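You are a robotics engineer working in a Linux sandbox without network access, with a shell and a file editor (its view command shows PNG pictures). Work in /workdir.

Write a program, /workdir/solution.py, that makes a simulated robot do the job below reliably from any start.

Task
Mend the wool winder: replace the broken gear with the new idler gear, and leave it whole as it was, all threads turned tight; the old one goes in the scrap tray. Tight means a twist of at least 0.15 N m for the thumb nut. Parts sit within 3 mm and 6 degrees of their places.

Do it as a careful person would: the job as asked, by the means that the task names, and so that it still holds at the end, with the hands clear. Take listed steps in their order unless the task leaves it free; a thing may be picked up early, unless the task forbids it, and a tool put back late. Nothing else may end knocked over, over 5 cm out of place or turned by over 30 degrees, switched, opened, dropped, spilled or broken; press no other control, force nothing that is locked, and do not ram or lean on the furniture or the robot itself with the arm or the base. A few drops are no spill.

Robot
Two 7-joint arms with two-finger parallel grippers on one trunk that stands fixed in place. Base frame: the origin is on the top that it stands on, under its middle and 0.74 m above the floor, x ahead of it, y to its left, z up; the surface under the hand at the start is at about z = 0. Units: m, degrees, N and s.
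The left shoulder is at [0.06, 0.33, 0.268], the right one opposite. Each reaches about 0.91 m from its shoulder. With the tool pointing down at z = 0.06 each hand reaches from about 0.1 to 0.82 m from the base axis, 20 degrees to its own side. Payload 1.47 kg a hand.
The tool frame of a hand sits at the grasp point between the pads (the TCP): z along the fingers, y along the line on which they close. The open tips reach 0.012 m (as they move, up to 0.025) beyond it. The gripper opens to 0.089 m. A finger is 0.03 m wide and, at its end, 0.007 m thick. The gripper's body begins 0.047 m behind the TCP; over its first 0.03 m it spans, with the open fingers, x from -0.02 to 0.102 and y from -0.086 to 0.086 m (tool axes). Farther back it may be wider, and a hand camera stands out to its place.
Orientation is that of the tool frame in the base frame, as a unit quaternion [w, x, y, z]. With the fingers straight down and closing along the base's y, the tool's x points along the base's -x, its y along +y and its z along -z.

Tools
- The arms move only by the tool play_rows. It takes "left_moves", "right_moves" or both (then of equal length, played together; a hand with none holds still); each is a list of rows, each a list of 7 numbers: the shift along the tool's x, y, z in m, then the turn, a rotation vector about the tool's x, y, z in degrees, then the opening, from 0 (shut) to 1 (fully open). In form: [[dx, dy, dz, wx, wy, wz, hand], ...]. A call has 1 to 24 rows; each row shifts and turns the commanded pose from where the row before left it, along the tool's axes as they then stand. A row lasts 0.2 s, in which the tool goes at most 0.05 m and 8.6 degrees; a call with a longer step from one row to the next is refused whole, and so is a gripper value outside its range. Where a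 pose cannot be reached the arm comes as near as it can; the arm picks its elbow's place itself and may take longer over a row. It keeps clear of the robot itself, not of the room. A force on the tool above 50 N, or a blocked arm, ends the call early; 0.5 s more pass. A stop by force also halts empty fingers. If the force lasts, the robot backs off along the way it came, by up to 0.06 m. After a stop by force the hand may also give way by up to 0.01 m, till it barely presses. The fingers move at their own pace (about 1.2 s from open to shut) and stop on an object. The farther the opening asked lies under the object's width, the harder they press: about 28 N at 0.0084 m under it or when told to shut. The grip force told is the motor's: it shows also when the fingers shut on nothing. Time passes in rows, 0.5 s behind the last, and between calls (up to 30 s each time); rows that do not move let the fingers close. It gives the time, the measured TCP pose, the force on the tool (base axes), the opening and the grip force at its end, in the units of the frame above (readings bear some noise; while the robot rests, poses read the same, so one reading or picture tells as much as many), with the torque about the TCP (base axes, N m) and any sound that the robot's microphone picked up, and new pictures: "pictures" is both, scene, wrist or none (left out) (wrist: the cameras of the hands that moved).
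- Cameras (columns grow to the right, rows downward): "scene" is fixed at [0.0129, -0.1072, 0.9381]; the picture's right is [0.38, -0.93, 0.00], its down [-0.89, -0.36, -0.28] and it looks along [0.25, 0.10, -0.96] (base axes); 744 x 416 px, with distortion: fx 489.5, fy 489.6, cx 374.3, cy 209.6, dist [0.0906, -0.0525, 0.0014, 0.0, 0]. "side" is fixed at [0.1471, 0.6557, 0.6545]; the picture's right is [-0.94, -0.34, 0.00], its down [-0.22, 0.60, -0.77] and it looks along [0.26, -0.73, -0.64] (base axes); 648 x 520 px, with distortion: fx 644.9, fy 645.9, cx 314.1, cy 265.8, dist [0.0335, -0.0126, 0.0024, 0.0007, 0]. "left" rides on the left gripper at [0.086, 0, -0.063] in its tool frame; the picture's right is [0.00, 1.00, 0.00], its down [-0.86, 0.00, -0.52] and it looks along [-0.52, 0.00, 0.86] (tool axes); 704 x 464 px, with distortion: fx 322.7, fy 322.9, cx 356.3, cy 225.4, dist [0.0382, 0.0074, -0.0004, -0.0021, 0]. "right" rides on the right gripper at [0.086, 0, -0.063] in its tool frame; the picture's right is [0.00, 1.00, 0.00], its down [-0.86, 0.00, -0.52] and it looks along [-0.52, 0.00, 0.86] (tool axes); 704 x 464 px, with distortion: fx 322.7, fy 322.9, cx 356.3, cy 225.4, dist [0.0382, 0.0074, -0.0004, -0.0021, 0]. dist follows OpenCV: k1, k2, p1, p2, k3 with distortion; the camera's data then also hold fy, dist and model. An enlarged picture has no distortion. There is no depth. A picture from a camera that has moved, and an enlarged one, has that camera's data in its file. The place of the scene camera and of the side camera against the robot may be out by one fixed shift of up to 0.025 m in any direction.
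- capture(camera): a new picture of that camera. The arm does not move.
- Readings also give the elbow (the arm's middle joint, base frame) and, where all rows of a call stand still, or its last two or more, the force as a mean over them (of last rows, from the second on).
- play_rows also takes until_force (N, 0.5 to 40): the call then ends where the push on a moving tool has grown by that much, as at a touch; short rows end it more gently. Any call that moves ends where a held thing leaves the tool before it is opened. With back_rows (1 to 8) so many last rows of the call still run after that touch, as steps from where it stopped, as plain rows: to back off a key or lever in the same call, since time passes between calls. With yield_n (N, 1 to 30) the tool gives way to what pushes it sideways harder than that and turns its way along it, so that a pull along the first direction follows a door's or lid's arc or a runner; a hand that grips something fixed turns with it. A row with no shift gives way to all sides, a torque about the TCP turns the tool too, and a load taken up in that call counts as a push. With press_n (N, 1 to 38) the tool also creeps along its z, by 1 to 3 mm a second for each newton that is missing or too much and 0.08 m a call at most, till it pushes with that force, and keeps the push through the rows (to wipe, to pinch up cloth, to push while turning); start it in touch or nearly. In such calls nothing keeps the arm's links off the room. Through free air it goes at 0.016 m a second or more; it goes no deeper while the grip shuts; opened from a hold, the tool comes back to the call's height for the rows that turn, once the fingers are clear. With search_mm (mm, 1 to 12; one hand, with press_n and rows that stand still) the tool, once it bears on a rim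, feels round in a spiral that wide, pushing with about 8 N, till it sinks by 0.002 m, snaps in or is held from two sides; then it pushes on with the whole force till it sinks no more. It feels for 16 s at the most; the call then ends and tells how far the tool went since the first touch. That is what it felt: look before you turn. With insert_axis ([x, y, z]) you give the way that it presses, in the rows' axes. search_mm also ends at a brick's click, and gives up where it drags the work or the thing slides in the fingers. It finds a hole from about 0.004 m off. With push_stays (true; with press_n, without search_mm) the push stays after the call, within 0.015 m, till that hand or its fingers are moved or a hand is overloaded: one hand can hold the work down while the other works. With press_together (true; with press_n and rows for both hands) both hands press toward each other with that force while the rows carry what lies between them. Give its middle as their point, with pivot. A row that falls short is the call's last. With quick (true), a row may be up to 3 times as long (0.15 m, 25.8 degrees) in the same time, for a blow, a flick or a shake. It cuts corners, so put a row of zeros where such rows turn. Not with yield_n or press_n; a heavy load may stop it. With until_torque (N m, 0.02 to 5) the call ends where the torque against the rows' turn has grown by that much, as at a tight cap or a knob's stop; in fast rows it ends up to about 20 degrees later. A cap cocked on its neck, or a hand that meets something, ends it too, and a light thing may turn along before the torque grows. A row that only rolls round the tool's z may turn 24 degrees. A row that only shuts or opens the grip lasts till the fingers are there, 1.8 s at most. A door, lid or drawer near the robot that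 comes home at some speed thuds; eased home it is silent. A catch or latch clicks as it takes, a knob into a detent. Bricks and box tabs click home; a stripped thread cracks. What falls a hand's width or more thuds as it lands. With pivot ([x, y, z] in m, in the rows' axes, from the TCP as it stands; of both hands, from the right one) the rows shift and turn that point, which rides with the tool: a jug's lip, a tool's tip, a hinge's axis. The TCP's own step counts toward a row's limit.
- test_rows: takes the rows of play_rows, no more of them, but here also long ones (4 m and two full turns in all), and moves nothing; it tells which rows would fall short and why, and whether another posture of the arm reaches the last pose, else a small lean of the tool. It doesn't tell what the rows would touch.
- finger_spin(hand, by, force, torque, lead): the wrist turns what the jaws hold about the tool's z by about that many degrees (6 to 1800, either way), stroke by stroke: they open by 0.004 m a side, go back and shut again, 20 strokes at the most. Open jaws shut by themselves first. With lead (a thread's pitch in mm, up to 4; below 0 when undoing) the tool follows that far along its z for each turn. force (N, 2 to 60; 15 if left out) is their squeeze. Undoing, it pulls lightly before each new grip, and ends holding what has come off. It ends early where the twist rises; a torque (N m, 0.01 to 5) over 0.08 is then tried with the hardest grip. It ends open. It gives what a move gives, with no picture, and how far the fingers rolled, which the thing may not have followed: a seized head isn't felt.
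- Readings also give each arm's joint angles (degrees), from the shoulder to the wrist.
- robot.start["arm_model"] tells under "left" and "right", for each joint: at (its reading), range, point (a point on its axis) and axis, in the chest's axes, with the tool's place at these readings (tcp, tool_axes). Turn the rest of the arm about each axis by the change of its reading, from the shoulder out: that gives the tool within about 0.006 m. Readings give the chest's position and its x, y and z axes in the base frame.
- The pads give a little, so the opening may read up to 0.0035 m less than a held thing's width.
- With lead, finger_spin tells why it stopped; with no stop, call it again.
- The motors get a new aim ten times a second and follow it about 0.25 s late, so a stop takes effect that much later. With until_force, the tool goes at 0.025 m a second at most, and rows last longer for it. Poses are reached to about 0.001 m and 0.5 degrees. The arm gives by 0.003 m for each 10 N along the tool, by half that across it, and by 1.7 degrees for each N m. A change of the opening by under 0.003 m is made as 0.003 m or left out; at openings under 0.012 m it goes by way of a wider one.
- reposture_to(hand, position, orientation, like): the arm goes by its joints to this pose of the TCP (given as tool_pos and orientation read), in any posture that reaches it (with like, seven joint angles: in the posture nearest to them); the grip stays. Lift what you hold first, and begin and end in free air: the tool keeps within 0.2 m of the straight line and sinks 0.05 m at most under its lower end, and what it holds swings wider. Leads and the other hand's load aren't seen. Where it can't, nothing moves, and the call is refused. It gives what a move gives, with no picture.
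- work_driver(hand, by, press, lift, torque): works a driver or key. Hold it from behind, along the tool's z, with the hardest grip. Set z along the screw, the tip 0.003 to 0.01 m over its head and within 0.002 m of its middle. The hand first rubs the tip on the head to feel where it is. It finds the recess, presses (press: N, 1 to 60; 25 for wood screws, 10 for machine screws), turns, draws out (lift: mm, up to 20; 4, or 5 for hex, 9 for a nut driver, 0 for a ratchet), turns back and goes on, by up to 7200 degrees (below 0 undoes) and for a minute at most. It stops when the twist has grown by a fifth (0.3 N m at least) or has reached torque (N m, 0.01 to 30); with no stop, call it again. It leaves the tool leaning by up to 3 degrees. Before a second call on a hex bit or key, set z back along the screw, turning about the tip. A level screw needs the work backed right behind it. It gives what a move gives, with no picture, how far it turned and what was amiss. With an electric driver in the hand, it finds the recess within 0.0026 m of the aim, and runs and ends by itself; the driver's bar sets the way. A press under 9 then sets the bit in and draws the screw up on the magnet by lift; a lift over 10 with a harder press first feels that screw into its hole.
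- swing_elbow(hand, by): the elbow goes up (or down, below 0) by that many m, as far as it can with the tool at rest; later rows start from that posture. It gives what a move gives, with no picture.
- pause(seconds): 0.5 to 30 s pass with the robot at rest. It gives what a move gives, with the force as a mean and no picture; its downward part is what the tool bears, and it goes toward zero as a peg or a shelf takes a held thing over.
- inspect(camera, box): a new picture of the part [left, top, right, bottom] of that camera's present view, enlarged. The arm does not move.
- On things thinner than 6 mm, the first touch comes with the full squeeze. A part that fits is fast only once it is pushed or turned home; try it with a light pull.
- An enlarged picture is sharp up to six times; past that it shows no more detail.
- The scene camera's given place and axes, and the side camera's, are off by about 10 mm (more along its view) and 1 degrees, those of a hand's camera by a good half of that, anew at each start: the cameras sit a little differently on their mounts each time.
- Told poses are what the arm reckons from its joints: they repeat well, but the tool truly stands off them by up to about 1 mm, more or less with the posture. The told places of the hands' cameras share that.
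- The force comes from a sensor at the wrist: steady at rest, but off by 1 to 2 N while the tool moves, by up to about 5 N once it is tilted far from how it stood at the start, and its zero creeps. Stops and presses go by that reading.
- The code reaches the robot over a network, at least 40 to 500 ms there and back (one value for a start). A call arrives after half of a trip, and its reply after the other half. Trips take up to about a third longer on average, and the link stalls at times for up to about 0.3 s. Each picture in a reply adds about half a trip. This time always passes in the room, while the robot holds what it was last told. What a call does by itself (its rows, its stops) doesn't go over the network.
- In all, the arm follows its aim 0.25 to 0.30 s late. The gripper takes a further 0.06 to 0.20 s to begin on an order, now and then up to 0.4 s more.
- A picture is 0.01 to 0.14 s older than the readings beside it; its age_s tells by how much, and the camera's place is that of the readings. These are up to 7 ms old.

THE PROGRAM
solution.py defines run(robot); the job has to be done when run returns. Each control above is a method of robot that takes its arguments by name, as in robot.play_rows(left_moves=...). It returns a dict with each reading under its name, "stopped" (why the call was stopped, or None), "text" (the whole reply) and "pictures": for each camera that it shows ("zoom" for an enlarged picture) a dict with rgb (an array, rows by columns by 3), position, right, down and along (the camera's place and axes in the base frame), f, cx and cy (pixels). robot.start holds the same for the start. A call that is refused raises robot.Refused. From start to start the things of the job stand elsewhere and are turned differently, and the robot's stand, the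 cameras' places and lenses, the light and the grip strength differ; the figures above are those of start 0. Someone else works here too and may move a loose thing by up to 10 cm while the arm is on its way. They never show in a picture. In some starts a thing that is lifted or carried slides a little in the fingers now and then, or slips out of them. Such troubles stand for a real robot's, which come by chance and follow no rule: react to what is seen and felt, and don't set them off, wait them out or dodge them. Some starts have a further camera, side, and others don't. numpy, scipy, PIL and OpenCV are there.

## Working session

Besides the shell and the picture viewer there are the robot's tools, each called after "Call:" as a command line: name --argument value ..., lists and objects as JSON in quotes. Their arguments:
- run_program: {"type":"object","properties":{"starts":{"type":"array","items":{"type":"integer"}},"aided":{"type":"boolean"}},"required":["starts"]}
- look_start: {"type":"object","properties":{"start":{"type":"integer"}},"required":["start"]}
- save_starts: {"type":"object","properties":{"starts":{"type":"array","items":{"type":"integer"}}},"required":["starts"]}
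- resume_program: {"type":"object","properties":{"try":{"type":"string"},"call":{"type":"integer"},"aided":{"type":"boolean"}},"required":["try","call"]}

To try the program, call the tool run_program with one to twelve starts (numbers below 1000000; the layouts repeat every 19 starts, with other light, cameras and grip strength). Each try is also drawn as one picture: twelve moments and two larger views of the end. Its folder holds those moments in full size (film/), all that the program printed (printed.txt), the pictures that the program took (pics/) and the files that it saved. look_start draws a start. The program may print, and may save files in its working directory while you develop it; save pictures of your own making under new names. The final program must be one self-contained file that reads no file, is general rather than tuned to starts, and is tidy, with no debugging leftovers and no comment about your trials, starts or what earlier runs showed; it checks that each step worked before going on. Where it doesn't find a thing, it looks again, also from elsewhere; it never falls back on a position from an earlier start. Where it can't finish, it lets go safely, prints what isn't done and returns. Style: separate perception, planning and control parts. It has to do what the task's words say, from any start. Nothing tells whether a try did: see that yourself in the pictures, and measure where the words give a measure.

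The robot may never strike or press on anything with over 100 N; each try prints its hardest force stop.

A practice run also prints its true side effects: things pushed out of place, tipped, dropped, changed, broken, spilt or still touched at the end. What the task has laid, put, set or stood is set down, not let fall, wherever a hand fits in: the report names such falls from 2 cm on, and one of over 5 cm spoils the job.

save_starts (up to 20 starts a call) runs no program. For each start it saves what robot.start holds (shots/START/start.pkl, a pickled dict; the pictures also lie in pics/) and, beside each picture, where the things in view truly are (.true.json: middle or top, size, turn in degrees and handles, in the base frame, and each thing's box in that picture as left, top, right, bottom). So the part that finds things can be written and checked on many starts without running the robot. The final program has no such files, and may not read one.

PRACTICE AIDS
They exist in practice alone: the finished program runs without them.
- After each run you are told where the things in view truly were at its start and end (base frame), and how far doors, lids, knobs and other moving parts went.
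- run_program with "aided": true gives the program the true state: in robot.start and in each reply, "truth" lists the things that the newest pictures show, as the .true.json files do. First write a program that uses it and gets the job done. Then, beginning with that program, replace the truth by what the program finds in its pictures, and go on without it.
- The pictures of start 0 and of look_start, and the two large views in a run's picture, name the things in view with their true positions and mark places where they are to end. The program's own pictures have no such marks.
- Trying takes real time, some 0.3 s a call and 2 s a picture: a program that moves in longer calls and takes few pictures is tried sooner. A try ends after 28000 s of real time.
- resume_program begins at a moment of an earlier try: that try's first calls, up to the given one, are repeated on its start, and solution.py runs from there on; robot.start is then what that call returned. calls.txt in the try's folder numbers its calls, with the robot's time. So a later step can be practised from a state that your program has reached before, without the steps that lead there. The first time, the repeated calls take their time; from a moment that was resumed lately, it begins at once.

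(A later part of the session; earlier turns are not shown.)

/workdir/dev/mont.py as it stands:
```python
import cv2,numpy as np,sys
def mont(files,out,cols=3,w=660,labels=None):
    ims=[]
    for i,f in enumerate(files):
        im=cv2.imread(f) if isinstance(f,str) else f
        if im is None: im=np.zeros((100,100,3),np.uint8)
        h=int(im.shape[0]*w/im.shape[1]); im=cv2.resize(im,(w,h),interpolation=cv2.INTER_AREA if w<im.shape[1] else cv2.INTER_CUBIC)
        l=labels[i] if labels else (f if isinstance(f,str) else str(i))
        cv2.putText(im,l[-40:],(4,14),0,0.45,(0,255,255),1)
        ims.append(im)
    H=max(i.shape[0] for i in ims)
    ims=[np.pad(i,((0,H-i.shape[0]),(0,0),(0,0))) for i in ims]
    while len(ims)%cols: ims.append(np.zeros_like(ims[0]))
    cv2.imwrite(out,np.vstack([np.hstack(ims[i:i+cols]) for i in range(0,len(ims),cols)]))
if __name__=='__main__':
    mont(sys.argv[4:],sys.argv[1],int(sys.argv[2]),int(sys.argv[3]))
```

View /workdir/start0/pics/000_scene.png

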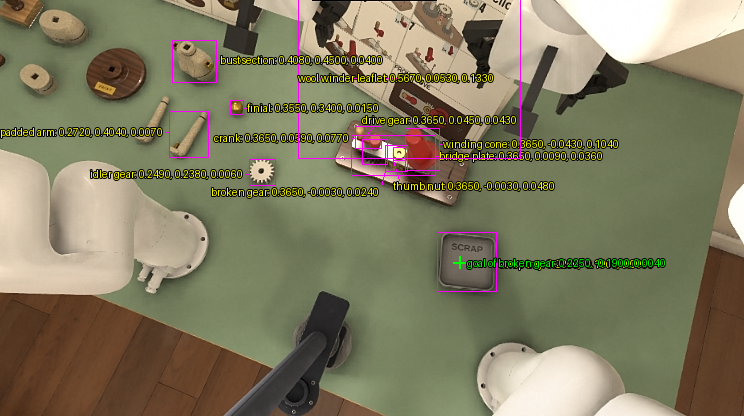

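View /workdir/dev/m.png

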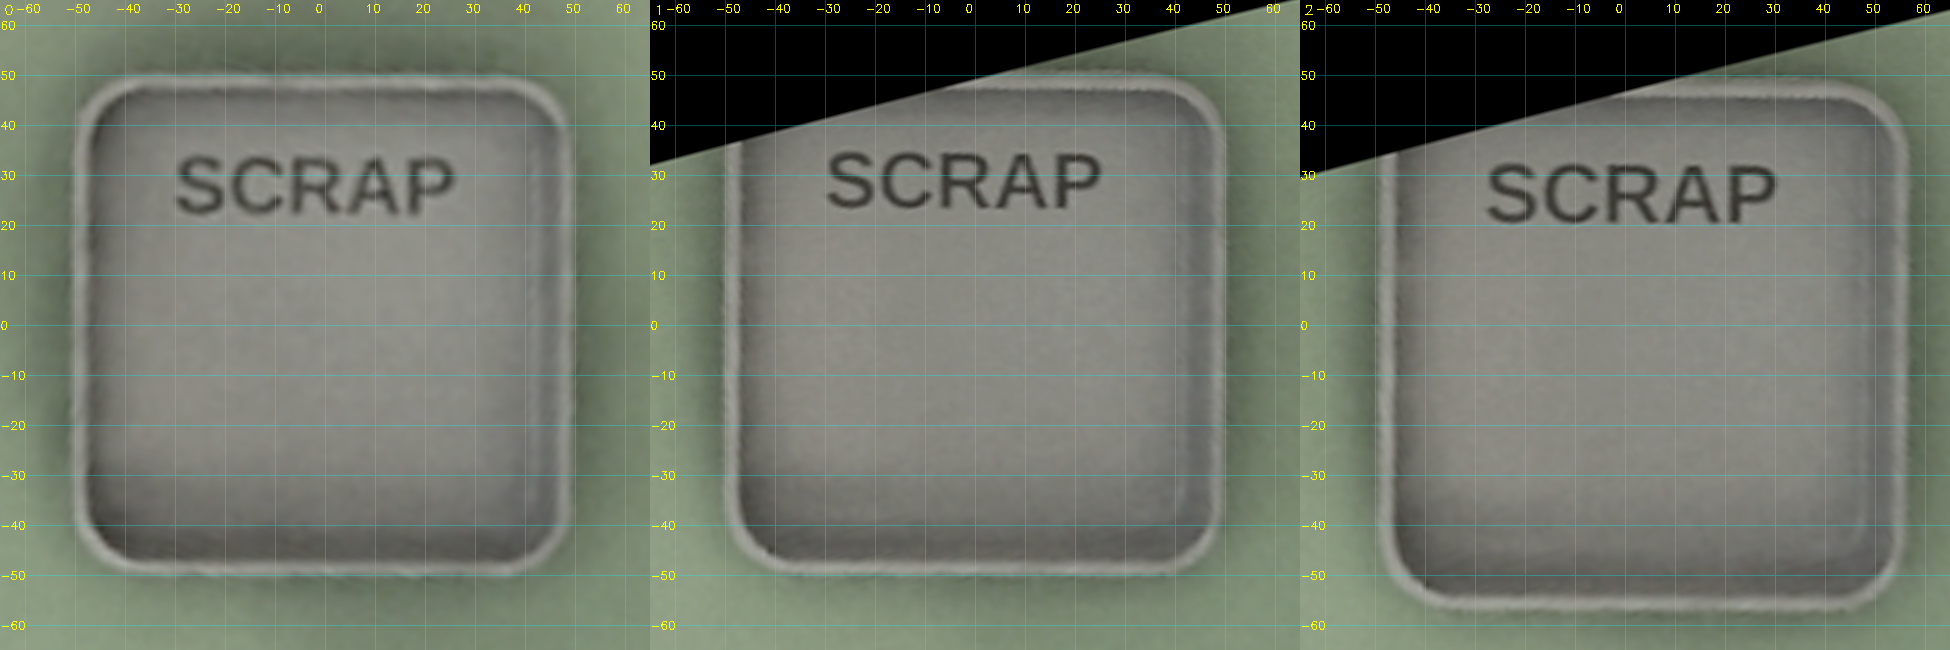

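```bash
cd /workdir; ls runs; cat dev/lib0.py; cat runs/017_start2/truth.json | head -c 3500; ls runs/017_start2/pics; python3 - <<'E'
import pickle
for s in range(19):
    st=pickle.load(open(f'shots/{s}/start.pkl','rb')); print(s,list(st['pictures']), st['left_tool_pos'], st['right_tool_pos'])
print([k for k in st])
E
```

```text
002_start0
003_start0
004_start0
005_start0
006_start0
007_start0
008_start0
009_start0
010_start0
011_start0
012_start0
013_start0
014_start0
015_start0
016_start0
017_start10
017_start11
017_start14
017_start2
017_start4
017_start8
import numpy as np, cv2, pickle, os
from scipy.spatial.transform import Rotation as Rot
np.set_printoptions(suppress=True,precision=4,linewidth=160)
def pose(r,h):
    q=r[h+'_orientation']
    return np.array(r[h+'_tool_pos'],float), Rot.from_quat([q[1],q[2],q[3],q[0]]).as_matrix()
def down(yaw=0,pitch=0):
    R0=np.diag([-1.,1,-1])
    return Rot.from_euler('z',yaw,degrees=True).as_matrix()@R0@Rot.from_euler('y',pitch,degrees=True).as_matrix()
def proj(pic,P):
    P=np.atleast_2d(P)-pic['position']
    x=P@pic['right'];y=P@pic['down'];z=P@pic['along']
    x=x/z;y=y/z
    if 'dist' in pic:
        k1,k2,p1,p2,k3=pic['dist']; r2=x*x+y*y; k=1+k1*r2+k2*r2*r2+k3*r2**3
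        x,y=x*k+2*p1*x*y+p2*(r2+2*x*x), y*k+p1*(r2+2*y*y)+2*p2*x*y
    return np.c_[pic['cx']+pic['f']*x,pic['cy']+pic.get('fy',pic['f'])*y]
def tip(w): return float(np.interp(w,[0,0.022,0.032,0.05,0.07,0.0888],[0.0242,0.0249,0.0248,0.0228,0.0183,0.0123]))
class B:
    def __init__(s,robot):
        s.robot=robot; s.last=robot.start; s.g={h:min(1,robot.start[h+'_grip_width']/0.0888) if robot.start[h+'_finger_force']<5 else 0 for h in('left','right')}
        s.cmd={h:pose(s.last,h) for h in s.g}; s.n=0
        s.side=s.scene=None
    def rep(s,h,tag=''):
        r=s.last
        p,R=pose(r,h)
        e=Rot.from_matrix(R@np.diag([-1.,1,-1])).as_euler('xyz',degrees=True)
        ex=[l[:230] for l in r['text'].split('\n') if not l.startswith(('t:','left_','right_','chest','left joints','right joints'))]
        ex=[l if 'changed by as much' not in l else 'TOUCH' for l in ex]
        print(f"{r['t']:.1f}",tag,h[0],np.round(p*1000,1),np.round(e,1),'F',r[h+'_ft_force'],'T',r[h+'_torque'],'w',r[h+'_grip_width'],r[h+'_finger_force'],*ex)
    def move(s,h,p=None,R=None,g=None,step=0.04,tag='',still=0,quiet=False,**kw):
        p0,R0=s.cmd[h]
        if p is None: p=p0
        p=np.array(p,float)
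        if R is None: R=R0
        if g is not None: s.g[h]=g
        g=s.g[h]
        rv=Rot.from_matrix(R0.T@R).as_rotvec()
        n=int(max(1,np.ceil(np.linalg.norm(p-p0)/step-1e-6),np.ceil(np.degrees(np.linalg.norm(rv))/8)))
        rows=[];Rk=R0
        for k in range(n):
            rows.append(list(map(float,[*(Rk.T@(p-p0)/n),*np.degrees(rv/n),g])))
            Rk=Rk@Rot.from_rotvec(rv/n).as_matrix()
        rows+=[[0,0,0,0,0,0,g]]*still
        for i in range(0,len(rows),24):
            s.last=s.robot.play_rows(**{h+'_moves':rows[i:i+24]},**kw)
            if s.last['stopped']: break
        s.cmd[h]=(p,R)
        if s.last['stopped'] and np.linalg.norm(p-p0)>0:
            d=(p-p0)/np.linalg.norm(p-p0); s.cmd[h]=(p0+d*(d@(pose(s.last,h)[0]-p0)),R)
        if 'press_n' in kw or 'yield_n' in kw or 'out of reach' in s.last['text']: s.cmd[h]=pose(s.last,h)
        if not quiet: s.rep(h,tag+' ->'+str(np.round(p*1000,1)))
        return s.last
    def rel(s,h,d,**kw):
        return s.move(h,s.cmd[h][0]+np.array(d),**kw)
    def grip(s,h,w):
        s.g[h]=float(np.clip(w/0.0888,0,1))
        s.last=s.robot.play_rows(**{h+'_moves':[[0,0,0,0,0,0,s.g[h]]]})
        s.rep(h,'grip %.4f'%w); return s.last
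    def call(s,h,name,**kw):
        s.last=getattr(s.robot,name)(**kw); s.rep(h,name); s.cmd[h]=pose(s.last,h); return s.last
    def truth(s,*names):
        r=s.robot.capture(camera='side')
        for t in r.get('truth',[]):
            if t['name'] in names: print('   TRUE',t['name'],t['centre'],t['yaw'],t['tilt'],t['foot_top_z'])
    def zoom(s,cam,P,half):
        if cam in('left','right'):
            p,R=pose(s.last,cam)
            pic=dict(position=p+R@[0.086,0,-0.063],right=R@[0,1,0],down=R@[-0.857,0,-0.516],along=R@[-0.516,0,0.857],f=322.7,cx=356.3,cy=225.4); W,H=704,464
        else:
            pic=s.side if cam=='side' else s.scene; H,W=pic['rgb'].shape[:2]
        u,v=proj(pic,P)[0]; d=(np.array(P)-pic['position'])@pic['along']; h=max(half*pic['f']/d,H/12)
        box=[int(max(0,u-h*W/H)),int(max(0,v-h)),int(min(W,u+h*W/H)),int(min(H,v+h))]
        try: return s.robot.inspect(camera=cam,box=box)['pictures']['zoom']
        except s.robot.Refused as e: print('refused',e,box)
{"drive gear": {"name": "drive gear", "centre": [0.365, -0.005, 0.043], "size": [0.054, 0.054, 0.05], "yaw": -90.0, "tilt": 0, "foot_top_z": [0.018, 0.068]}, "spindle gear": {"name": "spindle gear", "centre": [0.365, -0.089, 0.042], "size": [0.03, 0.028, 0.048], "yaw": -90.0, "tilt": 0, "foot_top_z": [0.018, 0.066]}, "idler gear": {"name": "idler gear", "centre": [0.441, 0.041, 0.006], "size": [0.049, 0.05, 0.012], "yaw": -99.0, "tilt": 0, "foot_top_z": [0.0, 0.012]}, "bridge plate": {"name": "bridge plate", "centre": [0.365, -0.041, 0.036], "size": [0.162, 0.032, 0.009], "yaw": -90.0, "tilt": 0, "foot_top_z": [0.032, 0.041]}, "thumb nut": {"name": "thumb nut", "centre": [0.365, -0.053, 0.048], "size": [0.024, 0.024, 0.014], "yaw": -90.0, "tilt": 0, "foot_top_z": [0.041, 0.055]}, "crank":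 {"name": "crank", "centre": [0.365, 0.008, 0.077], "size": [0.049, 0.022, 0.038], "yaw": -90.0, "tilt": 0, "foot_top_z": [0.058, 0.096]}, "winding cone": {"name": "winding cone", "centre": [0.365, -0.093, 0.104], "size": [0.064, 0.06, 0.096], "yaw": -90.0, "tilt": 0, "foot_top_z": [0.056, 0.152]}, "broken gear": {"name": "broken gear", "centre": [0.365, -0.053, 0.024], "size": [0.049, 0.05, 0.012], "yaw": -90.0, "tilt": 0, "foot_top_z": [0.018, 0.03]}, "dish": {"name": "dish", "top": [0.37, -0.308, 0.004], "size": [0.094, 0.094], "yaw": -58.0}, "wool winder leaflet": {"name": "wool winder leaflet", "centre": [0.617, -0.079, 0.133], "size": [0.42, 0.193, 0.265], "yaw": -94.0, "tilt": 0, "foot_top_z": [0.0, 0.265]}, "finial": {"name": "finial", "centre": [0.355, 0.29, 0.015], "size": [0.025, 0.025, 0.029], "yaw": 180.0, "tilt": 0, "foot_top_z": [0.0, 0.029]}, "scrap tray": {"name": "scrap tray", "centre": [0.37, -0.308, 0.009], "size": [0.1, 0.1, 0.018], "yaw": -58.0, "tilt": 0, "foot_top_z": [0.0, 0.018]}, "padded arm": {"name": "padded arm", "centre": [0.272, 0.354, 0.007], "size": [0.029, 0.018, 0.103], "yaw": -93.0, "tilt": 88, "foot_top_z": [-0.005, 0.02]}, "bust section": {"name": "bust section", "centre": [0.408, 0.4, 0.04], "size": [0.089, 0.056, 0.08], "yaw": -100.0, "tilt": 0, "foot_top_z": [0.0, 0.08]}, "dress form foot": {"name": "dress form foot", "centre": [0.335, 0.55, 0.013], "size": [0.116, 0.116, 0.026], "yaw": -90.0, "tilt": 0, "foot_top_z": [0.0, 0.026]}}000_left.json
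000_left.png
000_right.json
000_right.png
000_scene.json
000_scene.png
000_side.json
000_side.png
003_left.json
003_left.png
004_right.json
004_right.png
007_right.json
007_right.png
010_left.json
010_left.png
012_left.json
012_left.png
015_left.json
015_left.png
017_right.json
017_right.png
020_right.json
020_right.png
022_right.json
022_right.png
025_right.json
025_right.png
0 ['scene', 'right', 'left', 'side'] [0.3586, 0.1568, 0.3672] [0.3631, -0.1459, 0.3874]
1 ['scene', 'right', 'left', 'side'] [0.3581, 0.158, 0.3293] [0.3628, -0.1464, 0.3808]
2 ['scene', 'right', 'left', 'side'] [0.3848, 0.0749, 0.3457] [0.327, -0.2154, 0.3895]
3 ['scene', 'right', 'left', 'side'] [0.3891, -0.0431, 0.3342] [0.3813, -0.4388, 0.3983]
4 ['scene', 'right', 'left', 'side'] [0.3915, -0.0038, 0.4022] [0.3379, -0.4251, 0.378]
5 ['scene', 'right', 'left', 'side'] [0.3489, 0.1786, 0.3664] [0.3625, -0.1503, 0.3649]
6 ['scene', 'right', 'left', 'side'] [0.4908, 0.0901, 0.3012] [0.3907, -0.2478, 0.3009]
7 ['scene', 'right', 'left', 'side'] [0.4205, 0.1934, 0.3025] [0.4037, -0.2261, 0.3321]
8 ['scene', 'right', 'left', 'side'] [0.3422, 0.1908, 0.3882] [0.4554, -0.082, 0.373]
9 ['scene', 'right', 'left', 'side'] [0.3978, 0.236, 0.3274] [0.4925, -0.0835, 0.3758]
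10 ['scene', 'right', 'left', 'side'] [0.316, 0.0489, 0.4034] [0.4074, -0.2197, 0.3281]
11 ['scene', 'right', 'left', 'side'] [0.3503, 0.3021, 0.3452] [0.3895, -0.0436, 0.3334]
12 ['scene', 'right', 'left', 'side'] [0.4562, 0.0796, 0.3946] [0.3326, -0.2061, 0.3836]
13 ['scene', 'right', 'left', 'side'] [0.3516, 0.1736, 0.3832] [0.4143, -0.2069, 0.3234]
14 ['scene', 'right', 'left', 'side'] [0.3693, 0.1294, 0.3224] [0.3494, -0.1778, 0.3599]
15 ['scene', 'right', 'left', 'side'] [0.4048, 0.2888, 0.3357] [0.383, -0.0814, 0.387]
16 ['scene', 'right', 'left', 'side'] [0.3518, 0.173, 0.3821] [0.35, -0.1752, 0.3336]
17 ['scene', 'right', 'left', 'side'] [0.3684, 0.1334, 0.3801] [0.3591, -0.1559, 0.3632]
18 ['scene', 'right', 'left', 'side'] [0.3677, 0.1344, 0.3383] [0.4291, -0.1764, 0.3084]
['stopped', 'text', 't', 'left_tool_pos', 'left_orientation', 'left_ft_force', 'left_torque', 'left_grip_width', 'left_finger_force', 'left_joint angles', 'left_elbow', 'right_tool_pos', 'right_orientation', 'right_ft_force', 'right_torque', 'right_grip_width', 'right_finger_force', 'right_joint angles', 'right_elbow', 'chest position', 'chest axes', 'pictures', 'arm_model']
```

```bash
cd /workdir; python3 dev/mont.py dev/m.png 3 660 runs/017_start2/pics/003_left.png runs/017_start2/pics/004_right.png runs/017_start2/pics/022_right.png runs/017_start4/pics/*_left.png | tail -1; ls runs/017_start4/pics/*.png
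```

```text
runs/017_start4/pics/000_left.png
runs/017_start4/pics/000_right.png
runs/017_start4/pics/000_scene.png
runs/017_start4/pics/000_side.png
runs/017_start4/pics/003_left.png
runs/017_start4/pics/004_right.png
runs/017_start4/pics/007_right.png
runs/017_start4/pics/009_left.png
runs/017_start4/pics/011_left.png
runs/017_start4/pics/014_left.png
runs/017_start4/pics/016_right.png
runs/017_start4/pics/019_right.png
runs/017_start4/pics/021_right.png
runs/017_start4/pics/023_right.png
```

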